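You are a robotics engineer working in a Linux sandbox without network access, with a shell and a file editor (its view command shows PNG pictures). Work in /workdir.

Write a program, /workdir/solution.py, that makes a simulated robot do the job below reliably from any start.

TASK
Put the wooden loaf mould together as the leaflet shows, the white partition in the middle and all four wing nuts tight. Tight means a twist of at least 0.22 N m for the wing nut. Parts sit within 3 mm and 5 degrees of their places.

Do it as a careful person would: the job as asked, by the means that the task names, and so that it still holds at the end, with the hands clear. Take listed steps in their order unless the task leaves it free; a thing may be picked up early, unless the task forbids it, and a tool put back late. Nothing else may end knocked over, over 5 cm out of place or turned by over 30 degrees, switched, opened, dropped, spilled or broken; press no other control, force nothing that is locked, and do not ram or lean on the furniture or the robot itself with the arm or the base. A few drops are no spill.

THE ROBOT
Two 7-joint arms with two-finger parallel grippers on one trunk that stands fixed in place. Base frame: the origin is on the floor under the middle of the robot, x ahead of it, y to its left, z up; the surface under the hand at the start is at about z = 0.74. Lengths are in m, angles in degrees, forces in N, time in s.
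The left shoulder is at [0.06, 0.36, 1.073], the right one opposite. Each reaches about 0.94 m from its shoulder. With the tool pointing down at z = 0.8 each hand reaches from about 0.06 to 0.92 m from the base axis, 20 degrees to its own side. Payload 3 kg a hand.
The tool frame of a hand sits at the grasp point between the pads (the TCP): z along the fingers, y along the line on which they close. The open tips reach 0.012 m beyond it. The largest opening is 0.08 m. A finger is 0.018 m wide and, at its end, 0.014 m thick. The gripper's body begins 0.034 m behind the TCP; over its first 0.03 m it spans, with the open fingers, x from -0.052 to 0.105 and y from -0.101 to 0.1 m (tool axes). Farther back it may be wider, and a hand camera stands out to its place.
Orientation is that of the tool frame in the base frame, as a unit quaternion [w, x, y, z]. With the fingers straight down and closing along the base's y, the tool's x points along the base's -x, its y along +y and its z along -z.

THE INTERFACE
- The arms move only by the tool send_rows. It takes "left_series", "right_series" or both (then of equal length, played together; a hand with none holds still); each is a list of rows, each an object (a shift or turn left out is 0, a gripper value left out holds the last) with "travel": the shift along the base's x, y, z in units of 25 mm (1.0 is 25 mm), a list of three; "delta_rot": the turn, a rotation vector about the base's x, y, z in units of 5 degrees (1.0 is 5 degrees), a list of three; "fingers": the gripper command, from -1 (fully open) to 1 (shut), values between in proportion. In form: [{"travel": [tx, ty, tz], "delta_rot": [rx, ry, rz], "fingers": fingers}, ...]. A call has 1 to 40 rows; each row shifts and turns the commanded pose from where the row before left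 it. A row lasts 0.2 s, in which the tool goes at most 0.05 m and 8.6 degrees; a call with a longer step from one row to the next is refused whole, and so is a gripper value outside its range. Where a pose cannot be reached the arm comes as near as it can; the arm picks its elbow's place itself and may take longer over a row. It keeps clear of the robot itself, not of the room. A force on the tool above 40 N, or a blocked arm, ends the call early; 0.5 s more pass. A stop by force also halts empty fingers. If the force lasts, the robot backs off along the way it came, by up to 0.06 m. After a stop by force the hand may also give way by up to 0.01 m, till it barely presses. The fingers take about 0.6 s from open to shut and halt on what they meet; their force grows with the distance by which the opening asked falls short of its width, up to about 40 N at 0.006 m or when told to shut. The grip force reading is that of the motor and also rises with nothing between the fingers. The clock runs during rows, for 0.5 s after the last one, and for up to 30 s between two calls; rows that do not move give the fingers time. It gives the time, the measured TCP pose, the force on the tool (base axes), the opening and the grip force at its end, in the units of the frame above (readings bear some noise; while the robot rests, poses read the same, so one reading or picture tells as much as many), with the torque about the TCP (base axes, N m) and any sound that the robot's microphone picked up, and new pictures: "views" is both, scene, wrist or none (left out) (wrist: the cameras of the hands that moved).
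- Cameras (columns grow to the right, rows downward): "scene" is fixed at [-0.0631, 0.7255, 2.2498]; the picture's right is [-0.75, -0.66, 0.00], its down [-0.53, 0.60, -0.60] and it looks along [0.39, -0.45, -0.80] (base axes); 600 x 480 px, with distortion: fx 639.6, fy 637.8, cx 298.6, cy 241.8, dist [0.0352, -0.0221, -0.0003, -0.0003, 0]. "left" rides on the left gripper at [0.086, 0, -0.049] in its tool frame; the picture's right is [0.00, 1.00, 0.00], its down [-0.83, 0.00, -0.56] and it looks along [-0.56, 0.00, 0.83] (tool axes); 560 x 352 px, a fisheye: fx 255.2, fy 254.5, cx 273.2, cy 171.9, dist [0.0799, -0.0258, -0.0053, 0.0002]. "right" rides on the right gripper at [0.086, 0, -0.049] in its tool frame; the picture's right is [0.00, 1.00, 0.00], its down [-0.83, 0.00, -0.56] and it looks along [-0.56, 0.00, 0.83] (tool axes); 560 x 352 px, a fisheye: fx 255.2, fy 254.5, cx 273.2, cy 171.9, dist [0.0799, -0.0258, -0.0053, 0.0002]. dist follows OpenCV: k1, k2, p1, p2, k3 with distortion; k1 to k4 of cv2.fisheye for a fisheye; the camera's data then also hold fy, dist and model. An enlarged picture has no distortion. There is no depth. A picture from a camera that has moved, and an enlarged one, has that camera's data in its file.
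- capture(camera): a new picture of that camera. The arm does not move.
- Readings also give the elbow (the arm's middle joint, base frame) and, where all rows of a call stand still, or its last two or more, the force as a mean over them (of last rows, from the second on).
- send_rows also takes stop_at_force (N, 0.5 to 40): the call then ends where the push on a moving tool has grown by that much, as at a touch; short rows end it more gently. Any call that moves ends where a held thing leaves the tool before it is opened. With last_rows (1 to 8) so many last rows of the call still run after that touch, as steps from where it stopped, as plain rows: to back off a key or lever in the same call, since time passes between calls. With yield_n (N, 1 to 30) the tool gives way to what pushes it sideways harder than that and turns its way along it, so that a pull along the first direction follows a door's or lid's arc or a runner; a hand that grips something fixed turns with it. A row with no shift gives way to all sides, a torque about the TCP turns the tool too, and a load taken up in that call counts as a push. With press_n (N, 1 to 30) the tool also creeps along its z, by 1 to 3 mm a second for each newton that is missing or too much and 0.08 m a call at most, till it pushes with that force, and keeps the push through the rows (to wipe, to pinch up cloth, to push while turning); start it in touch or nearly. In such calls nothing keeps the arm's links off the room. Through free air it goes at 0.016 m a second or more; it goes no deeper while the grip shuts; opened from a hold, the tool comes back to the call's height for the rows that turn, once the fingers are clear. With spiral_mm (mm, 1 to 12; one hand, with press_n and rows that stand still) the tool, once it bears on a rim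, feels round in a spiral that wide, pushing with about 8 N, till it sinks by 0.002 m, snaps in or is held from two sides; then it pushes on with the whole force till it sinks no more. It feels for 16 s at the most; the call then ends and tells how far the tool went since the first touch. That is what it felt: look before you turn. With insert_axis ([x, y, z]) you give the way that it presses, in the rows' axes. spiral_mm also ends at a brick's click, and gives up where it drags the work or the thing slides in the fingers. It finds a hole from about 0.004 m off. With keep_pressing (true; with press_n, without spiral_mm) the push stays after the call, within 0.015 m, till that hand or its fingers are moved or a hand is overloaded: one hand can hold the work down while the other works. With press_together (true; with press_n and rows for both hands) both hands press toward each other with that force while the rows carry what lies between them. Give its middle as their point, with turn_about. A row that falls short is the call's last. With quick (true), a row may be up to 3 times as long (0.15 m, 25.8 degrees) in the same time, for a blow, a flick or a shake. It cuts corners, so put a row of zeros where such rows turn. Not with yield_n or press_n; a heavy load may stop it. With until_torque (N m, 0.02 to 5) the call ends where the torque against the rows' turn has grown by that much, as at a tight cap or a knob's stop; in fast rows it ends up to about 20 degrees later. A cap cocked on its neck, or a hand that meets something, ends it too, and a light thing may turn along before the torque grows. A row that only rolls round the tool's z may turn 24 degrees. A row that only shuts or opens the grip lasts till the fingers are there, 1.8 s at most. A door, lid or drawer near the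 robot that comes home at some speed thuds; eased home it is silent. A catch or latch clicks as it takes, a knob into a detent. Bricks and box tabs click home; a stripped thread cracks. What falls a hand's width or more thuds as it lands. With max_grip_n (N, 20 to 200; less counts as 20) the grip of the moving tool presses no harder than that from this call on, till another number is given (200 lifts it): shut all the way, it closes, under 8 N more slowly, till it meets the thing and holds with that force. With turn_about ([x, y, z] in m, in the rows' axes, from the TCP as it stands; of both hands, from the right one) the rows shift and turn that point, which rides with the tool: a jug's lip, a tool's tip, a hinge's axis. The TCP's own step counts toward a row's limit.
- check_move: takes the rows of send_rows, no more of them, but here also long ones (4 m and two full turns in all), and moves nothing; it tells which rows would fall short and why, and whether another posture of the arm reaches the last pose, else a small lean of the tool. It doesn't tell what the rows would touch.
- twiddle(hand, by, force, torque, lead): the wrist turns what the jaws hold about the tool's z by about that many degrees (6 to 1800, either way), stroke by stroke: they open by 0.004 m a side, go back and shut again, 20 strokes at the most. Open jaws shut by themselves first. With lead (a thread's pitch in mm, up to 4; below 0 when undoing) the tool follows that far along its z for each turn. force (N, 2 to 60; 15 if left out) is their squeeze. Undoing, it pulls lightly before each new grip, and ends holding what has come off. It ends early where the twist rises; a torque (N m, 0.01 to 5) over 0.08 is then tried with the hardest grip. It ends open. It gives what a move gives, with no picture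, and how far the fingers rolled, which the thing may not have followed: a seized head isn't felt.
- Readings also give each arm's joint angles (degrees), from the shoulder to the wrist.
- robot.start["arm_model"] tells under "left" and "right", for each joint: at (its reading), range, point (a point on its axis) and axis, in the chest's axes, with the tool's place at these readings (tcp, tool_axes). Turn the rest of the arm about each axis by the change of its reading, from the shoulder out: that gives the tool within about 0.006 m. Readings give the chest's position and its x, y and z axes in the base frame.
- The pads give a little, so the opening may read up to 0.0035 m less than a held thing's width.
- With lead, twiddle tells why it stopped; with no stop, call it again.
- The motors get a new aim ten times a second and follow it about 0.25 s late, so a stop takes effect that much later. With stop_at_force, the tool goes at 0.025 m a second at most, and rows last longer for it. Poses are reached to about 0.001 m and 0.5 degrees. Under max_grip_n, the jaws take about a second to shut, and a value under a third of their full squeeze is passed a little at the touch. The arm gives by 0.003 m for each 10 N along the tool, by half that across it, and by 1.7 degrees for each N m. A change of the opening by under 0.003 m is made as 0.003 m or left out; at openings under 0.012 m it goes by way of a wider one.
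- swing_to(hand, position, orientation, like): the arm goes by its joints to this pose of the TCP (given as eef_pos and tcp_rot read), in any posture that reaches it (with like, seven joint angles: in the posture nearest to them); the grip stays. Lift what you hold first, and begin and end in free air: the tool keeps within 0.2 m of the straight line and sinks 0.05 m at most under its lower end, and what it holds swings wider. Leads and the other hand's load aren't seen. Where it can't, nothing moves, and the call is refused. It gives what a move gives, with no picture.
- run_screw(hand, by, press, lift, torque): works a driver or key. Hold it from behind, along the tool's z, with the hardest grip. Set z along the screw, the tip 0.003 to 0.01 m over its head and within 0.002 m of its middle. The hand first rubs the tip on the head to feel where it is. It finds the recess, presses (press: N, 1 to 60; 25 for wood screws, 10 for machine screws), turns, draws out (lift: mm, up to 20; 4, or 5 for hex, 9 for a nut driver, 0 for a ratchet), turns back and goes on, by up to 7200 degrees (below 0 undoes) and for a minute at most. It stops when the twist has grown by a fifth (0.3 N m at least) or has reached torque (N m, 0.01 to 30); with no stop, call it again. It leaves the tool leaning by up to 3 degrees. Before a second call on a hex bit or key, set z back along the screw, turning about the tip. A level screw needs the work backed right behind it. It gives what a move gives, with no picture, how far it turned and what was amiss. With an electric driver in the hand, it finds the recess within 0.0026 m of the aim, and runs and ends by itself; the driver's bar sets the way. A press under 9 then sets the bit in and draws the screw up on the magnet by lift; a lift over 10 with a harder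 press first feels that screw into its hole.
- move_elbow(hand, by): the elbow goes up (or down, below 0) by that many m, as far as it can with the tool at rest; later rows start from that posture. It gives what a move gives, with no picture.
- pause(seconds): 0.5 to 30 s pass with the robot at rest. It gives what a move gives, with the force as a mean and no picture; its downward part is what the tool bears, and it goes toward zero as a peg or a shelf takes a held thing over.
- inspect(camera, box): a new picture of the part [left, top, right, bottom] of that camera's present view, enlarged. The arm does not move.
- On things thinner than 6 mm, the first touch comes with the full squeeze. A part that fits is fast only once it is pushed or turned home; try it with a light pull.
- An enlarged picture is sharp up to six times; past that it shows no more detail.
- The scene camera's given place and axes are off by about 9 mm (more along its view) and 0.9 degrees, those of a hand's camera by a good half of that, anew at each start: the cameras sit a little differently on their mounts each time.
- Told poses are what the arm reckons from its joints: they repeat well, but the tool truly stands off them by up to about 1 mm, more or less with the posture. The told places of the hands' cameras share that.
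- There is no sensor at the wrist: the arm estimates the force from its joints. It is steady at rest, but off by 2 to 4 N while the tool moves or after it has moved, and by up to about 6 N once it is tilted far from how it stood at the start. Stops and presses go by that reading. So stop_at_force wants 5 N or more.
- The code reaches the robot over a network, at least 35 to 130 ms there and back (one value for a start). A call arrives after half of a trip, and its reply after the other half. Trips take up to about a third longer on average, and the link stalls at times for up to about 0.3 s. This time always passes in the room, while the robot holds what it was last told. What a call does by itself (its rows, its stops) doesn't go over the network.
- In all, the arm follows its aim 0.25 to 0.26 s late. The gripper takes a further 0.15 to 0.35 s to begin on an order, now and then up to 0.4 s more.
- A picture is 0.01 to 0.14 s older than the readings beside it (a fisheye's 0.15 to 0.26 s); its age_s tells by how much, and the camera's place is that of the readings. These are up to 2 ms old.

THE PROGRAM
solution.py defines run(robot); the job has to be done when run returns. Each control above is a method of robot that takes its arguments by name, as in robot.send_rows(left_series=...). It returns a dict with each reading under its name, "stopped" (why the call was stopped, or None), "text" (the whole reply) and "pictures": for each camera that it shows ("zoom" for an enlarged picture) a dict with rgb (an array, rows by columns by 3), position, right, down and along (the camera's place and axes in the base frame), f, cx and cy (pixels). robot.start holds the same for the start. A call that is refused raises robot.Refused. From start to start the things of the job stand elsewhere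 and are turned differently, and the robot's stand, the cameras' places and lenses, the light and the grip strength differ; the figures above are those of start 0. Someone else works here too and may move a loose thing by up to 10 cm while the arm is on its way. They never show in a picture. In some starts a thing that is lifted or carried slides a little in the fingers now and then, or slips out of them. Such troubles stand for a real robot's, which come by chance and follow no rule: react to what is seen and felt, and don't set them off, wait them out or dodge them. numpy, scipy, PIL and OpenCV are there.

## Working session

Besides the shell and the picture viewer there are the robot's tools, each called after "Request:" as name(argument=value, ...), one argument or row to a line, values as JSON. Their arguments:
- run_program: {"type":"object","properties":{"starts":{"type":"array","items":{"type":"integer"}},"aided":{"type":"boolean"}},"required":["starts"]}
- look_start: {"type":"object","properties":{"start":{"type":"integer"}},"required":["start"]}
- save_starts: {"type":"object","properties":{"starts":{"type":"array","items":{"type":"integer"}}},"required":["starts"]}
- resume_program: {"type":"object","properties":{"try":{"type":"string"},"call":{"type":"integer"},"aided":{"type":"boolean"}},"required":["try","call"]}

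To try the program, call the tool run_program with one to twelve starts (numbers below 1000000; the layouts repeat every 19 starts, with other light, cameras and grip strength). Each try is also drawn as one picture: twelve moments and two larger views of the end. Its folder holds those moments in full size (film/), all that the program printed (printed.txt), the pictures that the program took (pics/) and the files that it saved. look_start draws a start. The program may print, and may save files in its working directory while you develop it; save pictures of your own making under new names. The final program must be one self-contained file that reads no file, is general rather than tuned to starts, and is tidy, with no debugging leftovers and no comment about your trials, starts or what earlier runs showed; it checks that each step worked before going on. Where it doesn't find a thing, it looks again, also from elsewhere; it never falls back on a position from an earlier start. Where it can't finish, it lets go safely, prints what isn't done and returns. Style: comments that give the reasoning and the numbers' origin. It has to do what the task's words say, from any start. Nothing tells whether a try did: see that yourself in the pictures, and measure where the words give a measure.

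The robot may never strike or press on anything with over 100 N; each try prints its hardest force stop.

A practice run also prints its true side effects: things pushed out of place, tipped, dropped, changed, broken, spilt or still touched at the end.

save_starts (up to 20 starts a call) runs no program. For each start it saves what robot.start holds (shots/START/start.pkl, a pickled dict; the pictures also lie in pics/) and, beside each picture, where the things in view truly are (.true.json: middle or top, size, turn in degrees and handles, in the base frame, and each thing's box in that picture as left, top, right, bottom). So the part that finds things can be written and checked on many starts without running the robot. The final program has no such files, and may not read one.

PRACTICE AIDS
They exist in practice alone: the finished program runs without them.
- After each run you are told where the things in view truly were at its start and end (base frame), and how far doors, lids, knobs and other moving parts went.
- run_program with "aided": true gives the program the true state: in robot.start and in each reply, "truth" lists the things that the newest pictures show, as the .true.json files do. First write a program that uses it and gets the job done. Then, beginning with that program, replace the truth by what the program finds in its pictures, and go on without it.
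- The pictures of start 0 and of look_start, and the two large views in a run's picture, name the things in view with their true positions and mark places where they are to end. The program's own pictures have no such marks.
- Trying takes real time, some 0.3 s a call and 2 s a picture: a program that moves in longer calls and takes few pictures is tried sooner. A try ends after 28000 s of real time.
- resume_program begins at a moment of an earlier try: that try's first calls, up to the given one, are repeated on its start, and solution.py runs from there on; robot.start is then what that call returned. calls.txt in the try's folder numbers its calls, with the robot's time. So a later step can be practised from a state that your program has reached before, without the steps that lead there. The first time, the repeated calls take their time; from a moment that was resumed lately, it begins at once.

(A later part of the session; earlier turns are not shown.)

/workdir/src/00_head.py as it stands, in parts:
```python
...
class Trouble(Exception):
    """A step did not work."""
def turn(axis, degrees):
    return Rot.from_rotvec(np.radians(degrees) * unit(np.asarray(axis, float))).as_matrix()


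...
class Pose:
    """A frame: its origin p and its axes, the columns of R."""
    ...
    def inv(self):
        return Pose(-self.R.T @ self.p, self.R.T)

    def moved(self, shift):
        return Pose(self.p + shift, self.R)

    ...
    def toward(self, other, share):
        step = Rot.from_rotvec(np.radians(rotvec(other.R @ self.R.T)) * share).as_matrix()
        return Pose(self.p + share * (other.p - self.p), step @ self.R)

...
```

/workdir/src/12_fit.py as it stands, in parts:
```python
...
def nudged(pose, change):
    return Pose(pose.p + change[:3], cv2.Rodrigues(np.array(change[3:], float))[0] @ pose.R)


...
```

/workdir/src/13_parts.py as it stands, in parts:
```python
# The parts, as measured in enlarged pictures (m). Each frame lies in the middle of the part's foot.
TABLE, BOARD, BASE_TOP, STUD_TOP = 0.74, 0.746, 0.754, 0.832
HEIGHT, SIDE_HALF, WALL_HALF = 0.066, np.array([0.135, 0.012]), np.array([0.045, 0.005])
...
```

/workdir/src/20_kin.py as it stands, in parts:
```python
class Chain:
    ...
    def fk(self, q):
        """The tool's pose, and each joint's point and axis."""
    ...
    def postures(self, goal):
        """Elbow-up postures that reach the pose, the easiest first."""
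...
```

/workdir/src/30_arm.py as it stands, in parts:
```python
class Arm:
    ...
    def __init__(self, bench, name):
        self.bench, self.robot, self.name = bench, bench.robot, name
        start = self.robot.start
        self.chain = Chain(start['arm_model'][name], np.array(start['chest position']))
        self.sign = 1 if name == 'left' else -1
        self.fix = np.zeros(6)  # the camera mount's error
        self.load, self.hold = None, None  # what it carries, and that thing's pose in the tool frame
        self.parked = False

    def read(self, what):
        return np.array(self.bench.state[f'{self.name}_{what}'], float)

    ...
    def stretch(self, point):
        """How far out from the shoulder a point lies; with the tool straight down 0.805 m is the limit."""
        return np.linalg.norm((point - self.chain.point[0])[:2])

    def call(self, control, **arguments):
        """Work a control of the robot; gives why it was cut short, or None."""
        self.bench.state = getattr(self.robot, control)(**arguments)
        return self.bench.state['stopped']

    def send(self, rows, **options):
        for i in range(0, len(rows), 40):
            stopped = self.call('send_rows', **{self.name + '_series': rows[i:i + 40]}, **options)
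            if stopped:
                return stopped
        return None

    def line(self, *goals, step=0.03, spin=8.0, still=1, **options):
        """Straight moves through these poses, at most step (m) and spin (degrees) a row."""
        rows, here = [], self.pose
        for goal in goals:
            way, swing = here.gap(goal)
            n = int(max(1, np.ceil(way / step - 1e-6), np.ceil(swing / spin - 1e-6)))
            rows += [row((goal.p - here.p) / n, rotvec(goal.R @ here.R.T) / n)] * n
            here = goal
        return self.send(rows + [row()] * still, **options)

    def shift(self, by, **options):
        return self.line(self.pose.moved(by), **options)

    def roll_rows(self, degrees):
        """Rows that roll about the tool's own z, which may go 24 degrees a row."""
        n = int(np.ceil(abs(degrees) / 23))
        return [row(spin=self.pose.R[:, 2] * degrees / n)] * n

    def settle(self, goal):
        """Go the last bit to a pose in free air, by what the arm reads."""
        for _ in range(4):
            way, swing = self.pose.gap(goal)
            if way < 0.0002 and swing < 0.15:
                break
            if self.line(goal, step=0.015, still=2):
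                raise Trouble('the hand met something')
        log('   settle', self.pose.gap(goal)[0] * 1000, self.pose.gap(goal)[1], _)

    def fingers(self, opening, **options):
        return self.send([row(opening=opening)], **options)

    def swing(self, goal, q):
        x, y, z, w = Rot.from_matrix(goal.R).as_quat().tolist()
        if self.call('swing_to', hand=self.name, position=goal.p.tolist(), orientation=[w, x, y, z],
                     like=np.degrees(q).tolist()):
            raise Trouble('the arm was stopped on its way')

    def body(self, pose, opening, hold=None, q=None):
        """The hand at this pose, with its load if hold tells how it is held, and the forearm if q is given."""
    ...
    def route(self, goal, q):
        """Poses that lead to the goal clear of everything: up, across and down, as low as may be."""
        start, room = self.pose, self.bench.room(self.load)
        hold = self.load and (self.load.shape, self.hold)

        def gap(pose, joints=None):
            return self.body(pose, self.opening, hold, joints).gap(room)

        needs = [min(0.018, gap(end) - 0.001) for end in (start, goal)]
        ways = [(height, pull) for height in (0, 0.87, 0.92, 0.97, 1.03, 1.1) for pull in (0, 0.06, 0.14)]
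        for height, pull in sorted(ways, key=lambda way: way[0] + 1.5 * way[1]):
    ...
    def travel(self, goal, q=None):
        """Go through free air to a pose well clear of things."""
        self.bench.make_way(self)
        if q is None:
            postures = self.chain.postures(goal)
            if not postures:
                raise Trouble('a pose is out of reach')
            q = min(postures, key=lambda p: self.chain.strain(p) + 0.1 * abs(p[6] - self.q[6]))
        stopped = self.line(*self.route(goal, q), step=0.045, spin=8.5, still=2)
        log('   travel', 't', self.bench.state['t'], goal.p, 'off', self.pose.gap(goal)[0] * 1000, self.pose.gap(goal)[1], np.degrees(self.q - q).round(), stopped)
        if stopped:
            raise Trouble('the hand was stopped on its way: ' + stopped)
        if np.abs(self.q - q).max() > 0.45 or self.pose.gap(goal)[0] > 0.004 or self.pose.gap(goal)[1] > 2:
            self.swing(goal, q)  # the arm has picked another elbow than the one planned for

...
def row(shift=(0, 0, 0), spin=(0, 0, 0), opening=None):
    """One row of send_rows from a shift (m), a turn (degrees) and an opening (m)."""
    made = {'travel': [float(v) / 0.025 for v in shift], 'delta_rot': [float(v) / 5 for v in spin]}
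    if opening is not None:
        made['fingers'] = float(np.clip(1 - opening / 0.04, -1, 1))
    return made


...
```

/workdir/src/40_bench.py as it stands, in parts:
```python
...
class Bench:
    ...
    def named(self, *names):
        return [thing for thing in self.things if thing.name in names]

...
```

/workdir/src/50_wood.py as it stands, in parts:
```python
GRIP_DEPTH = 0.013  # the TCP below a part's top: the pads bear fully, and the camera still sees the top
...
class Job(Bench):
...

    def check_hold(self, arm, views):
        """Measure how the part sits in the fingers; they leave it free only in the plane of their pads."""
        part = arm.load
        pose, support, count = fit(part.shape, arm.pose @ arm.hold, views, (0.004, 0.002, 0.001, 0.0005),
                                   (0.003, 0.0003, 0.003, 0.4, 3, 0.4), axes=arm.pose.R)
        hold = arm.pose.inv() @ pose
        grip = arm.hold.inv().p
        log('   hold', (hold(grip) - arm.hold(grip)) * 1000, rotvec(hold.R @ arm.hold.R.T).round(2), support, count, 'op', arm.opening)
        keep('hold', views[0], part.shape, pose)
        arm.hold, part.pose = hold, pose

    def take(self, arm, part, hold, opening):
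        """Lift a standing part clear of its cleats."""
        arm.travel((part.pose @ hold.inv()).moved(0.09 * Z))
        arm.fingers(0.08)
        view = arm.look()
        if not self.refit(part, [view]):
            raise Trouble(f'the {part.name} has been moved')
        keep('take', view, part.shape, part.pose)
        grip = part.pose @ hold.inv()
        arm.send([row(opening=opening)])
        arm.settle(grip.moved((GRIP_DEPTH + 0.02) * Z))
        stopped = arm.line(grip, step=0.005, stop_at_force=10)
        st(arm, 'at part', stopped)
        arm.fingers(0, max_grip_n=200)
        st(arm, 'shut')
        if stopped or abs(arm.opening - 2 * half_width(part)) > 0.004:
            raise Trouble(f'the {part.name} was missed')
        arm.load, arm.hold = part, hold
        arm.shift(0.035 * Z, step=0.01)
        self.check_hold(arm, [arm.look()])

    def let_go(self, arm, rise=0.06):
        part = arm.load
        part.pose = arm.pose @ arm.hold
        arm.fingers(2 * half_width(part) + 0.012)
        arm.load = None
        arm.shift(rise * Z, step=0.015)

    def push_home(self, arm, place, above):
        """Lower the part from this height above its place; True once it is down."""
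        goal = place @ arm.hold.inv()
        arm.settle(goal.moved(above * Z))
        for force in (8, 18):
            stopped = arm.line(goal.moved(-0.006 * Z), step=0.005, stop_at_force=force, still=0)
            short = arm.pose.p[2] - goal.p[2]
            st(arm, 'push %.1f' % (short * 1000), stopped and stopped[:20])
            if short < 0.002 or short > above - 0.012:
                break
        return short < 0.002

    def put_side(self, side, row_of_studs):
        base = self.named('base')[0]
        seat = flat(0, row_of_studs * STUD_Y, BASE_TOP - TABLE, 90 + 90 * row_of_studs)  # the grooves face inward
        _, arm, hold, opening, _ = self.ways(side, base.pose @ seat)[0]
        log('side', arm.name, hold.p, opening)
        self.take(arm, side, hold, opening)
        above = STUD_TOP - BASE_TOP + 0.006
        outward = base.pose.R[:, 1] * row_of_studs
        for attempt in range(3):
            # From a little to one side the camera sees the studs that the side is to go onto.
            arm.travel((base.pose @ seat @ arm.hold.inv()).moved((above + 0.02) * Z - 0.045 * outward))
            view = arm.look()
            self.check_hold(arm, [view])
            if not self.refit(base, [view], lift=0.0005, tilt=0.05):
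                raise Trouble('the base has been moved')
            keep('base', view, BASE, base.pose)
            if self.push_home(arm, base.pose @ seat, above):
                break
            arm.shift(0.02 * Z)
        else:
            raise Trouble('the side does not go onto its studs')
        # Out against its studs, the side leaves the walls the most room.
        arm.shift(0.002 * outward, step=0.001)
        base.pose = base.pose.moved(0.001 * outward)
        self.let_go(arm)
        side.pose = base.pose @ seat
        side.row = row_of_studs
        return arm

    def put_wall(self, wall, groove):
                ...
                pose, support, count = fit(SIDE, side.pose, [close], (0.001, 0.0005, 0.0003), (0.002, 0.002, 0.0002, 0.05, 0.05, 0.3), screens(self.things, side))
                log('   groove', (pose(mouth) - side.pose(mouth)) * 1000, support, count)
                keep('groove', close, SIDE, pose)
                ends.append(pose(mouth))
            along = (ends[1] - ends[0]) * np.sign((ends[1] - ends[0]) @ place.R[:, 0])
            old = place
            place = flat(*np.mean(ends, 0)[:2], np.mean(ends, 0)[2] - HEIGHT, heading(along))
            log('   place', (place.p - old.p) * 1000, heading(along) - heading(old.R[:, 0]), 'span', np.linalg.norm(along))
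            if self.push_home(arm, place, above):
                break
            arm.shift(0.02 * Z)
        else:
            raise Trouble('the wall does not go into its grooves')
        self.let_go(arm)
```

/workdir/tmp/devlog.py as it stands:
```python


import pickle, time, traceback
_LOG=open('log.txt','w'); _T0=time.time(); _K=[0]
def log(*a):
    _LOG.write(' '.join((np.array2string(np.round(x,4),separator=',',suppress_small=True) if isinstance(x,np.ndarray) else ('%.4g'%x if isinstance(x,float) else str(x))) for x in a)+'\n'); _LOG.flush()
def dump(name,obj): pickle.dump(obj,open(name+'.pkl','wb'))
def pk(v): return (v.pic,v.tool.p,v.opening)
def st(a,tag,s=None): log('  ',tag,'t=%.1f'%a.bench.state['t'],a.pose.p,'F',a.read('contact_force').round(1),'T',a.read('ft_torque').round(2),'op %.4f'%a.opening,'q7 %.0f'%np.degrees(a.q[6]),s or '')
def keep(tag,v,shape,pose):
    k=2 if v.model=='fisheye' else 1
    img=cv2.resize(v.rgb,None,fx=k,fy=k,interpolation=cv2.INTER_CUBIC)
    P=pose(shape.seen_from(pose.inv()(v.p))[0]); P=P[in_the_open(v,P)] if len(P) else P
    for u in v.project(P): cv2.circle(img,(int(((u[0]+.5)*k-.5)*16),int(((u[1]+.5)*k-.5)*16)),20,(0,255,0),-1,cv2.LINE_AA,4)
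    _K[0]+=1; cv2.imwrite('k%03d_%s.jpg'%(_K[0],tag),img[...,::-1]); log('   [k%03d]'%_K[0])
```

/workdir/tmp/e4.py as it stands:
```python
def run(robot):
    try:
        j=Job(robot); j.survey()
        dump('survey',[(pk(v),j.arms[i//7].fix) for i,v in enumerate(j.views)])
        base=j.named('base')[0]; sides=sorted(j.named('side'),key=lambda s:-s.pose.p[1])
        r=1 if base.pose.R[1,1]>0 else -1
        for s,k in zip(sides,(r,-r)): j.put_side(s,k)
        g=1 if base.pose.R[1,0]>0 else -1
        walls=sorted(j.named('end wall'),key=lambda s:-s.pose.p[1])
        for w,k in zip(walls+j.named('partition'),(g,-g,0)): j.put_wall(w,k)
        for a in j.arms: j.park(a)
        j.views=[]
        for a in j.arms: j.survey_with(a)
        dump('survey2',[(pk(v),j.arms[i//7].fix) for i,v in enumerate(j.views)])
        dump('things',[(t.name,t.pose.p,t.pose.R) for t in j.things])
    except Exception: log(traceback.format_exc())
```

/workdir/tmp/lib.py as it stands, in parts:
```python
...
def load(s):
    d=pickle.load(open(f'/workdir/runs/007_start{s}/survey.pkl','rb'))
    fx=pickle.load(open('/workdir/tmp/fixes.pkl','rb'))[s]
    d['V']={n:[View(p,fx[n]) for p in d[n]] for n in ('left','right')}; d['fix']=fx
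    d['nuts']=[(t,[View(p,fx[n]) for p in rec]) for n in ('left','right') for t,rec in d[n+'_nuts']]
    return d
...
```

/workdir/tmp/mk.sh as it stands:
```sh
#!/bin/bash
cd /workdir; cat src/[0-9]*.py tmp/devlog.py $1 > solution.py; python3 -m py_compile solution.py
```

```bash
cd /workdir; python3 - <<'E'
p='/workdir/src/13_parts.py'; s=open(p).read()
s=s.replace("0.74, 0.746, 0.754, 0.832","0.74, 0.746, 0.757, 0.832"); open(p,'w').write(s)
p='/workdir/src/30_arm.py'; s=open(p).read()
s=s.replace("        self.parked = False\n","        self.aim, self.parked = self.pose, False\n")
a=s.index('    def call('); b=s.index('    def line(')
s=s[:a]+'''    def call(self, control, **arguments):
        """Work a control of the robot; gives why it was cut short, or None."""
        self.bench.state = getattr(self.robot, control)(**arguments)
        return self.bench.state['stopped']

    def send(self, rows, **options):
        for i in range(0, len(rows), 40):
            stopped = self.call('send_rows', **{self.name + '_series': rows[i:i + 40]}, **options)
            for one in rows[i:i + 40]:
                self.aim = nudged(self.aim, np.r_[np.multiply(one['travel'], 0.025), np.radians(one['delta_rot']) * 5])
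            # The tool lands up to 0.7 mm off the commanded pose, so the reading corrects our account of it only in part.
            way, swing = self.aim.gap(self.pose)
            self.aim = self.pose if stopped or way > 0.003 or swing > 1.5 else self.aim.toward(self.pose, 0.25)
            if stopped:
                return stopped
        return None

'''+s[b:]
s=s.replace("rows, here = [], self.pose","rows, here = [], self.aim").replace("self.line(self.pose.moved(by)","self.line(self.aim.moved(by)")
s=s.replace("row(spin=self.pose.R[:, 2]","row(spin=self.aim.R[:, 2]")
a=s.index('    def settle('); b=s.index('    def fingers(')
s=s[:a]+s[b:]
s=s.replace("""            raise Trouble('the arm was stopped on its way')
""","""            self.aim = self.pose
            raise Trouble('the arm was stopped on its way')
        self.aim = goal
""")
s=s.replace("start, room = self.pose, self.bench","start, room = self.aim, self.bench")
s=s.replace("        if np.abs(self.q - q).max() > 0.45 or","        elbow = np.linalg.norm(self.read('elbow') - self.chain.fk(q)[1][3])\n        if elbow > 0.15 or")
s=s.replace("np.degrees(self.q - q).round(), stopped)","'elbow %.2f q7 %.0f' % (np.linalg.norm(self.read('elbow') - self.chain.fk(q)[1][3]), np.degrees(self.q - q)[6]), stopped or '')")
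open(p,'w').write(s)
p='/workdir/src/50_wood.py'; s=open(p).read()
s=s.replace("arm.settle(grip.moved((GRIP_DEPTH + 0.02) * Z))","arm.line(grip.moved((GRIP_DEPTH + 0.018) * Z), step=0.02, still=0)")
s=s.replace("        arm.settle(goal.moved(above * Z))\n","        arm.line(goal.moved((above + 0.01) * Z), goal.moved(above * Z), step=0.03)\n")
s=s.replace('''            # From a little to one side the camera sees the studs that the side is to go onto.
            arm.travel((base.pose @ seat @ arm.hold.inv()).moved((above + 0.02) * Z - 0.045 * outward))
''','''            # The held side hides what is under it, so the base is looked at from beside it.
            over = (base.pose @ seat @ arm.hold.inv()).moved((above + 0.015) * Z)
            stands = [over.moved(out * outward + back * over.R[:, 0]) for out in (0.075, -0.15) for back in (0.05, 0)]
            arm.travel(self.first_clear(arm, stands))
''')
s=s.replace('''    def check_hold(''','''    def first_clear(self, arm, poses):
        """The first of these poses that the arm reaches and that has room round it."""
        room, hold = self.room(arm.load), arm.load and (arm.load.shape, arm.hold)
        for pose in poses:
            if (arm.stretch(pose.p) < 0.79 and arm.body(pose, arm.opening, hold).gap(room) > 0.015
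                    and arm.chain.postures(pose)):
                return pose
        raise Trouble('there is no room for the hand')

    def check_hold(''')
a=s.index("            if self.push_home(arm, place, above):\n                break\n            arm.shift(0.02 * Z)\n        else:\n            raise Trouble('the wall")
s=s[:a]+'''            if self.slot_in(arm, place):
                break
            arm.shift(0.02 * Z)
        else:
            raise Trouble('the wall does not go into its grooves')
        self.let_go(arm)
        log('   wall at', (base.pose.inv() @ wall.pose).p * 1000)

    def slot_in(self, arm, place):
        """Bring a wall into its grooves; True once it is down.

        A groove is only 1 mm wider than the wall. So the wall goes in leaning, with one lower edge first,
        and that edge is pushed against the grooves' flanks: the loose mould gives way and lines up with it.
        """
        side = np.sign(place.R[:, 1] @ (arm.chain.point[0] - place.p))  # it leans toward the shoulder

        def hand(out, up, lean):
            """With the lower edge so far beyond the flank and above the grooves' mouths (mm)."""
            heel = Pose([0, side * (5.5 + out) / 1000, HEIGHT + up / 1000], turn(X, -side * lean))
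            return place @ heel @ Pose([0, -side * WALL_HALF[1], 0]) @ arm.hold.inv()

        arm.line(hand(-3, 14, 15), hand(-3, 5, 15))
        for step in ((-3, -1.8, 15), (1.5, -3, 15), (2.5, -5, 7), (3, -9, 0)):
            stopped = arm.line(hand(*step), step=0.0015, spin=2.5, still=0, stop_at_force=16)
            st(arm, 'slot %s' % (step,), stopped and stopped[:20])
            if stopped:
                return False
        goal = hand(2, -1000 * HEIGHT, 0)
        for force in (10, 20):
            stopped = arm.line(goal.moved(-0.006 * Z), step=0.005, stop_at_force=force, still=0)
            short = arm.pose.p[2] - goal.p[2]
            st(arm, 'push %.1f' % (short * 1000), stopped and stopped[:20])
            if short < 0.002:
                for thing in self.named('base', 'side'):
                    thing.pose = thing.pose.moved(side * 0.002 * place.R[:, 1])
                return True
        return False
'''
open(p,'w').write(s)
E
tmp/mk.sh tmp/e4.py
```

```text
(no output)
```

Request:
run_program(
  starts=[4,8,10,14],
)

```text
start 4: the program ran to its end; ended at 402 s after 244 calls; force stops 0; side effects: none; picture: runs/015_start4/film.png
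truly, at the start (base frame, m): studded base board middle [0.521, -0.084, 0.786], turned 3.0 degrees; grooved side middle [0.447, 0.201, 0.779], turned -97.0 degrees; end wall middle [0.546, 0.231, 0.779], turned -101.0 degrees; grooved side middle [0.479, -0.268, 0.779], turned -6.0 degrees; end wall middle [0.511, -0.349, 0.779], turned -96.0 degrees; loaf partition middle [0.503, -0.418, 0.779], turned -96.0 degrees; wing nut middle [0.584, 0.19, 0.752], turned 23.0 degrees; wing nut middle [0.639, 0.266, 0.752], turned -80.0 degrees; wing nut middle [0.388, -0.308, 0.752], turned -6.0 degrees; wing nut middle [0.405, -0.43, 0.752], turned -98.0 degrees; left mould parts board middle [0.501, 0.209, 0.749], turned -101.0 degrees; right mould parts board middle [0.472, -0.34, 0.749], turned -96.0 degrees; loaf mould leaflet middle [0.801, 0.065, 0.873], turned -94.0 degrees
truly, at the end (base frame, m): studded base board middle [0.521, -0.084, 0.786], turned 3.0 degrees; grooved side middle [0.517, -0.031, 0.79], turned -177.0 degrees; end wall middle [0.615, -0.077, 0.79], turned 3.0 degrees; grooved side middle [0.523, -0.137, 0.79], turned 4.0 degrees; end wall middle [0.424, -0.092, 0.79], turned 3.0 degrees; loaf partition middle [0.519, -0.084, 0.79], turned -177.0 degrees; wing nut middle [0.585, 0.191, 0.752], turned 23.0 degrees; wing nut middle [0.639, 0.267, 0.752], turned -80.0 degrees; wing nut middle [0.388, -0.308, 0.752], turned -6.0 degrees; wing nut middle [0.405, -0.43, 0.752], turned -98.0 degrees; loaf mould leaflet middle [0.801, 0.065, 0.873], turned -94.0 degrees; left mould parts board middle [0.501, 0.209, 0.749], turned -101.0 degrees

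start 8: the program ran to its end; ended at 371 s after 245 calls; force stops 0; side effects: none; picture: runs/015_start8/film.png
truly, at the start (base frame, m): studded base board middle [0.571, 0.087, 0.786], turned 80.0 degrees; grooved side middle [0.495, 0.32, 0.779], turned -2.0 degrees; end wall middle [0.538, 0.421, 0.779], turned -92.0 degrees; grooved side middle [0.51, -0.166, 0.779], turned -8.0 degrees; end wall middle [0.539, -0.248, 0.779], turned -98.0 degrees; loaf partition middle [0.529, -0.317, 0.779], turned -98.0 degrees; wing nut middle [0.421, 0.24, 0.746], turned 104.0 degrees; wing nut middle [0.428, 0.516, 0.746], turned 52.0 degrees; wing nut middle [0.633, -0.244, 0.752], turned 161.0 degrees; wing nut middle [0.428, -0.321, 0.752], turned -38.0 degrees; right mould parts board middle [0.5, -0.238, 0.749], turned -98.0 degrees; loaf mould leaflet middle [0.832, 0.192, 0.873], turned -76.0 degrees; left mould parts board middle [0.497, 0.392, 0.749], turned -92.0 degrees
truly, at the end (base frame, m): studded base board middle [0.571, 0.086, 0.786], turned 80.0 degrees; grooved side middle [0.519, 0.095, 0.79], turned -100.0 degrees; end wall middle [0.588, 0.18, 0.79], turned -100.0 degrees; grooved side middle [0.622, 0.076, 0.79], turned 80.0 degrees; end wall middle [0.552, -0.009, 0.79], turned -100.0 degrees; loaf partition middle [0.571, 0.085, 0.79], turned 80.0 degrees; wing nut middle [0.42, 0.241, 0.746], turned 104.0 degrees; wing nut middle [0.428, 0.516, 0.746], turned 52.0 degrees; wing nut middle [0.633, -0.244, 0.752], turned 161.0 degrees; wing nut middle [0.428, -0.321, 0.752], turned -38.0 degrees; left mould parts board middle [0.497, 0.392, 0.749], turned -92.0 degrees; right mould parts board middle [0.5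, -0.238, 0.749], turned -98.0 degrees

start 10: the program ran to its end; ended at 405 s after 254 calls; force stops 0; side effects: none; picture: runs/015_start10/film.png
truly, at the start (base frame, m): studded base board middle [0.622, -0.049, 0.786], turned 89.0 degrees; grooved side middle [0.463, 0.139, 0.779], turned -113.0 degrees; end wall middle [0.615, 0.29, 0.779], turned -90.0 degrees; grooved side middle [0.602, -0.286, 0.779], turned -13.0 degrees; end wall middle [0.624, -0.37, 0.779], turned -103.0 degrees; loaf partition middle [0.609, -0.438, 0.779], turned -103.0 degrees; wing nut middle [0.707, 0.279, 0.752], turned 21.0 degrees; wing nut middle [0.703, 0.329, 0.752], turned 153.0 degrees; wing nut middle [0.455, -0.161, 0.746], turned -19.0 degrees; wing nut middle [0.533, -0.377, 0.752], turned 30.0 degrees; right mould parts board middle [0.586, -0.356, 0.749], turned -103.0 degrees; left mould parts board middle [0.574, 0.26, 0.749], turned -90.0 degrees
truly, at the end (base frame, m): studded base board middle [0.621, -0.05, 0.786], turned 88.0 degrees; grooved side middle [0.569, -0.049, 0.79], turned -92.0 degrees; end wall middle [0.625, 0.046, 0.79], turned -92.0 degrees; grooved side middle [0.673, -0.052, 0.79], turned 88.0 degrees; end wall middle [0.617, -0.146, 0.79], turned 88.0 degrees; loaf partition middle [0.62, -0.051, 0.79], turned 88.0 degrees; wing nut middle [0.708, 0.279, 0.752], turned 21.0 degrees; wing nut middle [0.704, 0.328, 0.752], turned 153.0 degrees; wing nut middle [0.455, -0.161, 0.746], turned -19.0 degrees; wing nut middle [0.533, -0.377, 0.752], turned 30.0 degrees

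start 14: the program ran to its end; ended at 367 s after 243 calls; force stops 0; side effects: none; picture: runs/015_start14/film.png
truly, at the start (base frame, m): studded base board middle [0.579, -0.022, 0.786], turned 165.0 degrees; grooved side middle [0.669, 0.232, 0.779], turned 3.0 degrees; end wall middle [0.618, 0.268, 0.779], turned -86.0 degrees; grooved side middle [0.531, -0.294, 0.779], turned 13.0 degrees; end wall middle [0.587, -0.36, 0.779], turned -77.0 degrees; loaf partition middle [0.603, -0.428, 0.779], turned -77.0 degrees; wing nut middle [0.707, 0.301, 0.752], turned 120.0 degrees; wing nut middle [0.573, 0.336, 0.752], turned 170.0 degrees; wing nut middle [0.383, -0.38, 0.748], turned -111.0 degrees; wing nut middle [0.405, -0.473, 0.746], turned 59.0 degrees; left mould parts board middle [0.58, 0.235, 0.749], turned -86.0 degrees; right mould parts board middle [0.547, -0.364, 0.749], turned -77.0 degrees
truly, at the end (base frame, m): studded base board middle [0.578, -0.021, 0.786], turned 165.0 degrees; grooved side middle [0.591, 0.03, 0.79], turned 165.0 degrees; end wall middle [0.485, 0.006, 0.79], turned 165.0 degrees; grooved side middle [0.564, -0.072, 0.79], turned -15.0 degrees; end wall middle [0.669, -0.048, 0.79], turned -15.0 degrees; loaf partition middle [0.577, -0.021, 0.79], turned -15.0 degrees; wing nut middle [0.708, 0.3, 0.752], turned 120.0 degrees; wing nut middle [0.573, 0.336, 0.752], turned 170.0 degrees; wing nut middle [0.383, -0.38, 0.748], turned -111.0 degrees; wing nut middle [0.405, -0.473, 0.746], turned 59.0 degrees
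```

```bash
cd /workdir; sed -n '15,200p' runs/015_start4/log.txt | grep -v '\[k0' | cut -c1-150 | head -90; for s in 8 10 14; do echo == $s; grep -E 'stopped|wall at|Trace|refit base|place' runs/015_start$s/log.txt | cut -c1-130; done
```

```text
side left [0.   ,0.   ,0.053] 0.04
   travel t 108.7 [ 0.33,-0.5 , 1.08] off 0.9434 0.241 elbow 0.03 q7 5 
   travel t 115.3 [0.4466,0.201 ,0.8886] off 2.189 0.2194 elbow 0.01 q7 1 
   refit side [ 0.0971,-0.3261,-0.1837] [ 0.01,-0.  , 0.03] 0.7227 86
   at part t=122.0 [0.4478,0.1998,0.7982] F [-0.7, 1. ,-0.2] T [-0.19,-0.3 , 0.12] op 0.0400 q7 -84 
   shut t=123.2 [0.4473,0.1998,0.7983] F [-1.7, 0.7, 0. ] T [-0.22,-0.35, 0.19] op 0.0241 q7 -84 
   hold [ 0.1632, 0.2105,-0.3819] [ 0.15, 0.16,-0.11] 0.7478 33 op 0.0241
   travel t 130.3 [0.563 ,0.0459,0.9044] off 0.5373 0.3506 elbow 0.04 q7 -7 
   hold [ 0.0841,-0.1238,-0.4486] [-0.08,-0.38, 0.09] 0.7222 33 op 0.0241
   refit base [-0.0738,-0.2938,-0.1363] [ 0.01,-0.  ,-0.23] 0.6685 139
   push 1.1 t=137.7 [ 0.5181,-0.0324, 0.8089] F [-1.6,-0.2,-4.2] T [-0.06,-0.29, 0.05] op 0.0241 q7 -138 stopped in row 18 (l
side right [0.   ,0.   ,0.053] 0.04
   travel t 152.4 [0.33,0.5 ,1.08] off 1.91 0.4038 elbow 0.04 q7 5 
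   travel t 159.1 [ 0.4794,-0.2679, 0.8879] off 1.507 0.3441 elbow 0.00 q7 -0 
   refit side [-0.4079, 0.7072, 0.2968] [-0.  , 0.04, 0.09] 0.7635 90
   at part t=166.0 [ 0.479 ,-0.267 , 0.7984] F [-1.3,-0.7,-0.5] T [ 0.03,-0.41, 0.08] op 0.0400 q7 -183 
   shut t=167.2 [ 0.479 ,-0.2675, 0.7984] F [-0.9,-2.7,-0.3] T [ 0.03,-0.36, 0.07] op 0.0241 q7 -183 
   hold [ 0.0509,-0.0682,-0.4339] [-0.05,-0.31,-0.06] 0.8957 34 op 0.0241
   travel t 173.3 [ 0.5777,-0.2074, 0.9042] off 0.6494 0.3468 elbow 0.06 q7 -12 
   hold [ 0.368 ,-0.0462,-0.2803] [-0.03,-0.63, 0.08] 0.7485 34 op 0.0238
   refit base [-0.294 , 0.8022,-0.1164] [0.  ,0.  ,0.15] 0.7125 77
   push 1.6 t=180.7 [ 0.5237,-0.1351, 0.8093] F [-0.8,-2.4,-3.3] T [0.13,0.01,0.19] op 0.0241 q7 -175 stopped in row 18 (r
wall end wall left [0.   ,0.   ,0.053] 0.026
   travel t 193.7 [ 0.33,-0.5 , 1.08] off 0.7348 0.2121 elbow 0.04 q7 5 
   travel t 200.7 [0.5461,0.2314,0.8883] off 0.7945 0.4092 elbow 0.04 q7 -8 
   refit end wall [-1.183 , 0.2229,-0.2267] [-0.  ,-0.01,-0.05] 0.7428 41
   at part t=208.6 [0.5448,0.2316,0.7985] F [ 0.1, 0.6,-0.1] T [-0.1 ,-0.04, 0.09] op 0.0266 q7 -192 
   shut t=209.8 [0.5448,0.2315,0.7986] F [0.3,0.5,0. ] T [-0.11,-0.02, 0.1 ] op 0.0097 q7 -192 
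   hold [-0.782 ,-0.0601, 0.7815] [-0.07,-0.32,-0.1 ] 0.7669 56 op 0.0097
   travel t 218.9 [ 0.5903,-0.0784, 0.8992] off 0.655 0.2052 elbow 0.10 q7 -19 
   hold [-0.4778, 0.1289, 0.7129] [0.05,0.57,0.07] 0.6618 56 op 0.0097
   refit side [-0.1284,-0.0404, 0.1195] [0.02,0.01,0.22] 0.6203 137
   groove [0.3375,0.1427,0.0365] 0.4568 42
   refit side [ 0.1129,-1.9   , 0.464 ] [ 0.  ,-0.  , 0.03] 0.7682 134
   groove [ 0.6754,-0.3486,-0.0168] 0.6247 33
   place [ 0.7214,-0.9909, 0.3566] 0.01576 span 0.08862
   slot (-3, -1.8, 15) t=223.6 [ 0.6053,-0.0782, 0.8738] F [-0.7, 1.8,-0.4] T [-0.29,-0.32, 0.  ] op 0.0097 q7 -56 
   slot (1.5, -3, 15) t=225.0 [ 0.6015,-0.0782, 0.8741] F [0.3,1.2,0.5] T [-0.2 ,-0.48,-0.05] op 0.0097 q7 -56 
   slot (2.5, -5, 7) t=226.7 [ 0.6078,-0.0777, 0.8738] F [2.7,1.6,1.9] T [-0.15,-0.58, 0.12] op 0.0097 q7 -59 
   slot (3, -9, 0) t=228.4 [ 0.6144,-0.0775, 0.8678] F [2.8,1. ,1. ] T [-0.23,-0.52,-0.04] op 0.0097 q7 -62 
   push -0.7 t=231.9 [ 0.6152,-0.0779, 0.8096] F [0.9,1.5,0.4] T [-0.19,-0.27, 0.07] op 0.0097 q7 -63 stopped in row 13 (l
   wall at [96.8302,-1.2503,16.665 ]
wall end wall right [0.   ,0.   ,0.053] 0.026
   travel t 240.9 [0.33,0.5 ,1.08] off 0.8602 0.1343 elbow 0.14 q7 20 
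   travel t 244.5 [ 0.5105,-0.3487, 0.8875] off 1.33 0.2933 elbow 0.00 q7 -1 
   refit end wall [ 1.096 ,-0.1631,-0.0124] [ 0.  , 0.01,-0.09] 0.7107 46
   at part t=252.0 [ 0.5123,-0.3481, 0.7977] F [0.6,0.2,0.3] T [-0.13,-0.12, 0.16] op 0.0259 q7 5 
   shut t=253.2 [ 0.5122,-0.3481, 0.7976] F [0.5,0.1,0.1] T [-0.13,-0.11, 0.15] op 0.0097 q7 5 
   hold [-1.1339,-0.0485, 0.5853] [ 0.02, 1.03,-0.01] 0.757 56 op 0.0097
   travel t 262.1 [ 0.4486,-0.0887, 0.8991] off 0.5616 0.3105 elbow 0.00 q7 -1 
   hold [-0.1788,-0.0062, 0.6692] [-0.  ,-0.64, 0.02] 0.6835 56 op 0.0097
   refit side [1.6645,1.3158,0.2867] [ 0.  ,-0.02, 0.01] 0.7941 130
   groove [-0.0541,-0.1324, 0.028 ] 0.5433 37
   refit side [1.4771,1.469 ,0.2256] [ 0.  ,-0.02, 0.21] 0.6687 130
   groove [ 0.0828, 0.0617,-0.0213] 0.4788 41
   place [1.7853,0.1224,0.5806] -0.2225 span 0.08794
   slot (-3, -1.8, 15) t=266.7 [ 0.4126,-0.0913, 0.8743] F [-0.3,-0.5,-0.6] T [ 0.1 ,-0.13, 0.34] op 0.0097 q7 -23 
   slot (1.5, -3, 15) t=268.1 [ 0.409,-0.091, 0.873] F [ 0.7,-0.6, 0. ] T [ 0.14,-0.03, 0.4 ] op 0.0097 q7 -22 
   slot (2.5, -5, 7) t=269.8 [ 0.416 ,-0.0902, 0.873 ] F [ 3.6,-1.8, 0.6] T [-0.07,-0.47, 0.34] op 0.0097 q7 -44 
   slot (3, -9, 0) t=271.4 [ 0.4225,-0.09  , 0.8683] F [ 5.9,-1.8, 0.4] T [ 0.26,-0.46, 0.4 ] op 0.0097 q7 -55 
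   push -1.7 t=274.9 [ 0.4238,-0.0902, 0.8086] F [5.1,0.6,0.8] T [-0.09,-0.05, 0.39] op 0.0097 q7 -51 stopped in row 13 (r
   wall at [-92.8038,  0.1243, 15.8454]
wall partition right [0.   ,0.   ,0.053] 0.026
   travel t 283.9 [ 0.5039,-0.4186, 0.8875] off 0.9495 0.2618 elbow 0.00 q7 0 
   refit partition [-1.0412, 0.687 ,-0.0423] [ 0.  ,-0.01, 0.04] 0.7997 46
   at part t=291.4 [ 0.5024,-0.4179, 0.7979] F [-0.4,-0.7, 1. ] T [0.14,0.  ,0.16] op 0.0263 q7 -182 
   shut t=292.6 [ 0.5023,-0.4179, 0.798 ] F [0.2,0.5,1.9] T [0.02,0.06,0.15] op 0.0097 q7 -183 
   hold [ 1.2812,-0.0669,-1.6129] [ 0.03,-0.87,-0.02] 0.8523 54 op 0.0097
   travel t 301.3 [ 0.5423,-0.0809, 0.8968] off 0.706 0.2779 elbow 0.00 q7 -0 
   hold [ 0.2094,-0.0168, 0.5395] [-0.02, 0.9 , 0.06] 0.7967 54 op 0.0097
   refit side [ 1.7919,-0.3858, 0.175 ] [-0.  , 0.02, 0.06] 0.7789 122
   groove [-0.257 ,-0.0213, 0.0057] 0.7593 14
   refit side [ 2.2237,-0.0764, 0.1283] [-0.01,-0.01, 0.03] 0.6809 138
   groove [-0.1563,-0.0308, 0.0018] 0.388 21
   place [3.5606,0.1666,0.7595] 0.007199 span 0.08759
   slot (-3, -1.8, 15) t=305.9 [ 0.5084,-0.0826, 0.8718] F [-0.6, 0.3, 0.8] T [ 0.02,-0.18, 0.08] op 0.0097 q7 -38 
   slot (1.5, -3, 15) t=307.3 [ 0.5053,-0.0836, 0.8716] F [3.3,0.2,2.5] T [ 0.17,-0.29,-0.02] op 0.0097 q7 -36 
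   slot (2.5, -5, 7) t=308.9 [ 0.5122,-0.0825, 0.8718] F [ 4.1,-0.1, 4.3] T [ 0.24,-0.46, 0.06] op 0.0097 q7 -50 
   slot (3, -9, 0) t=310.5 [ 0.5177,-0.0818, 0.8665] F [ 6.9,-1.9, 2.4] T [ 0.39,-0.23, 0.02] op 0.0097 q7 -57 
   push 1.0 t=313.8 [ 0.5192,-0.083 , 0.8091] F [ 4.4,-0.9,-0.3] T [-0.13,-0.12, 0.09] op 0.0097 q7 -56 stopped in row 13 (r
   wall at [ 4.7894,-1.1105,18.719 ]
   travel t 321.7 [ 0.33,-0.5 , 1.08] off 2.818 0.4154 elbow 0.00 q7 -0 
fix left [-0.0036, 0.004 , 0.0014,-0.0068,-0.0078, 0.0061] 1286
   travel t 363.9 [0.33,0.5 ,1.08] off 1.308 0.122 elbow 0.03 q7 5 
fix right [-0.0006, 0.002 ,-0.0024,-0.0023, 0.0087,-0.0035] 906
== 8
   refit base [ 0.5371, 0.245 ,-0.4094] [ 0.  , 0.01,-0.08] 0.7605 151
   push 1.0 t=129.2 [0.5204,0.0967,0.8105] F [ 0.1,-0.8,-0.7] T [ 0.01, 0.04,-0.08] op 0.0240 q7 -69 stopped in row 18 (l
   refit base [-0.0225,-0.2204, 0.1552] [-0.  , 0.01,-0.13] 0.7058 154
   push 0.9 t=163.7 [0.6215,0.0779,0.8105] F [ 0. , 0.9,-0.9] T [0.  ,0.06,0.03] op 0.0240 q7 -31 stopped in row 18 (r
   place [-0.0722, 0.2101, 0.2232] -0.1973 span 0.08805
   push -1.0 t=204.0 [0.5878,0.1834,0.8095] F [ 0.9,-0.9, 4.2] T [0.15,0.1 ,0.16] op 0.0096 q7 10 stopped in row 13 (l
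   wall at [95.6299,-0.7801,16.2187]
   place [-0.5034,-1.1109, 0.3931] 0.1585 span 0.08777
   push -0.1 t=242.5 [ 0.5517,-0.0079, 0.8095] F [-0.6,-1.3, 0.5] T [ 0.29,-0.28,-0.02] op 0.0096 q7 52 stopped in row 13 (r
   wall at [-97.028 ,  0.2823, 17.2717]
   place [-0.4753,-1.0007, 0.511 ] 0.1529 span 0.08747
   push 0.8 t=282.5 [0.5696,0.0851,0.8097] F [0.8,1.6,2.2] T [0.07,0.16,0.13] op 0.0096 q7 -112 stopped in row 13 (r
   wall at [-0.506 ,-0.2969,18.294 ]
== 10
   refit base [ 1.4009, 0.3449,-0.1097] [ 0.  ,-0.01, 0.14] 0.7856 156
   push 0.3 t=130.3 [ 0.5716,-0.0472, 0.8087] F [ 0.3, 0.8,-0.7] T [-0.19, 0.08,-0.05] op 0.0240 q7 -56 stopped in row 18 (l
   refit base [-1.1947,-0.1644, 0.2419] [ 0.01,-0.  ,-0.28] 0.6779 141
   push 2.2 t=166.6 [ 0.6741,-0.0507, 0.8097] F [ 1.8,-1.2,-0.9] T [-0.12, 0.  , 0.12] op 0.0240 q7 -52 stopped in row 18 (r
   refit base [-1.1213,-0.5849, 0.1419] [-0.  ,-0.  ,-0.19] 0.708 140
   push 2.0 t=178.6 [ 0.6735,-0.0505, 0.8097] F [ 1.3,-0.9,-3.8] T [-0.09,-0.19,-0.11] op 0.0240 q7 -52 stopped in row 18 (r
   place [0.1547,1.1507,0.0542] -0.2868 span 0.08691
   push 1.6 t=225.2 [0.6241,0.0484,0.807 ] F [ 0.9,-5.7, 3. ] T [ 0.21,-0.06, 0.16] op 0.0096 q7 -166 stopped in row 13 (l
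   wall at [96.0367,-0.6196,18.6903]
   place [ 0.4099,-0.9588, 0.3711] -0.2683 span 0.08723
   push -0.9 t=278.6 [ 0.6171,-0.146 , 0.8091] F [ 1.3,-0.7, 1.3] T [-0.02,-0.03, 0.  ] op 0.0096 q7 12 stopped in row 13 (r
   wall at [-96.776 , -0.5097, 16.5139]
   place [-0.1675,-0.9509, 0.6737] -0.08349 span 0.08737
   push 1.1 t=322.2 [ 0.6204,-0.0506, 0.8093] F [1.6,0.3,0.1] T [ 0.06,-0.22,-0.05] op 0.0096 q7 31 stopped in row 13 (r
   wall at [ 0.5786, 0.4044,18.7413]
== 14
   refit base [0.0006,0.5764,0.131 ] [-0.  ,-0.01, 0.3 ] 0.5852 178
   push 0.3 t=135.2 [0.5734,0.0341,0.8104] F [-0.2, 0.3,-0.9] T [-0.09, 0.04, 0.07] op 0.0238 q7 5 stopped in row 18 (l
   refit base [-0.1792,-1.6106,-0.2869] [-0.  ,-0.  ,-0.39] 0.6129 75
   push 0.4 t=168.8 [ 0.5666,-0.0725, 0.8099] F [ 0.5,-1.6,-3.1] T [ 0.26, 0.  ,-0.04] op 0.0242 q7 44 stopped in row 18 (r
   place [0.8707,1.0674,0.3971] -0.1781 span 0.08907
   push 0.3 t=211.4 [0.4858,0.0046,0.8115] F [ 3.9,-1.7, 1.4] T [-0.07, 0.11, 0.11] op 0.0097 q7 -64 stopped in row 14 (l
   wall at [95.3922,-0.2896,17.6423]
   place [1.3127,0.574 ,0.437 ] -0.1467 span 0.08807
   push -0.7 t=250.7 [ 0.6697,-0.0499, 0.8092] F [ 3.5,-2. , 0.7] T [ 0.13, 0.17,-0.13] op 0.0097 q7 -48 stopped in row 13 (r
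   wall at [-98.3219, -0.9342, 16.7254]
   place [2.8675,0.1309,0.2003] -0.1747 span 0.08813
   push 0.4 t=285.8 [ 0.5777,-0.0217, 0.8098] F [ 1.5,-3.2, 0.7] T [ 0.45, 0.04,-0.2 ] op 0.0097 q7 -40 stopped in row 13 (r
   wall at [-3.8734,-0.5938,17.5925]
```

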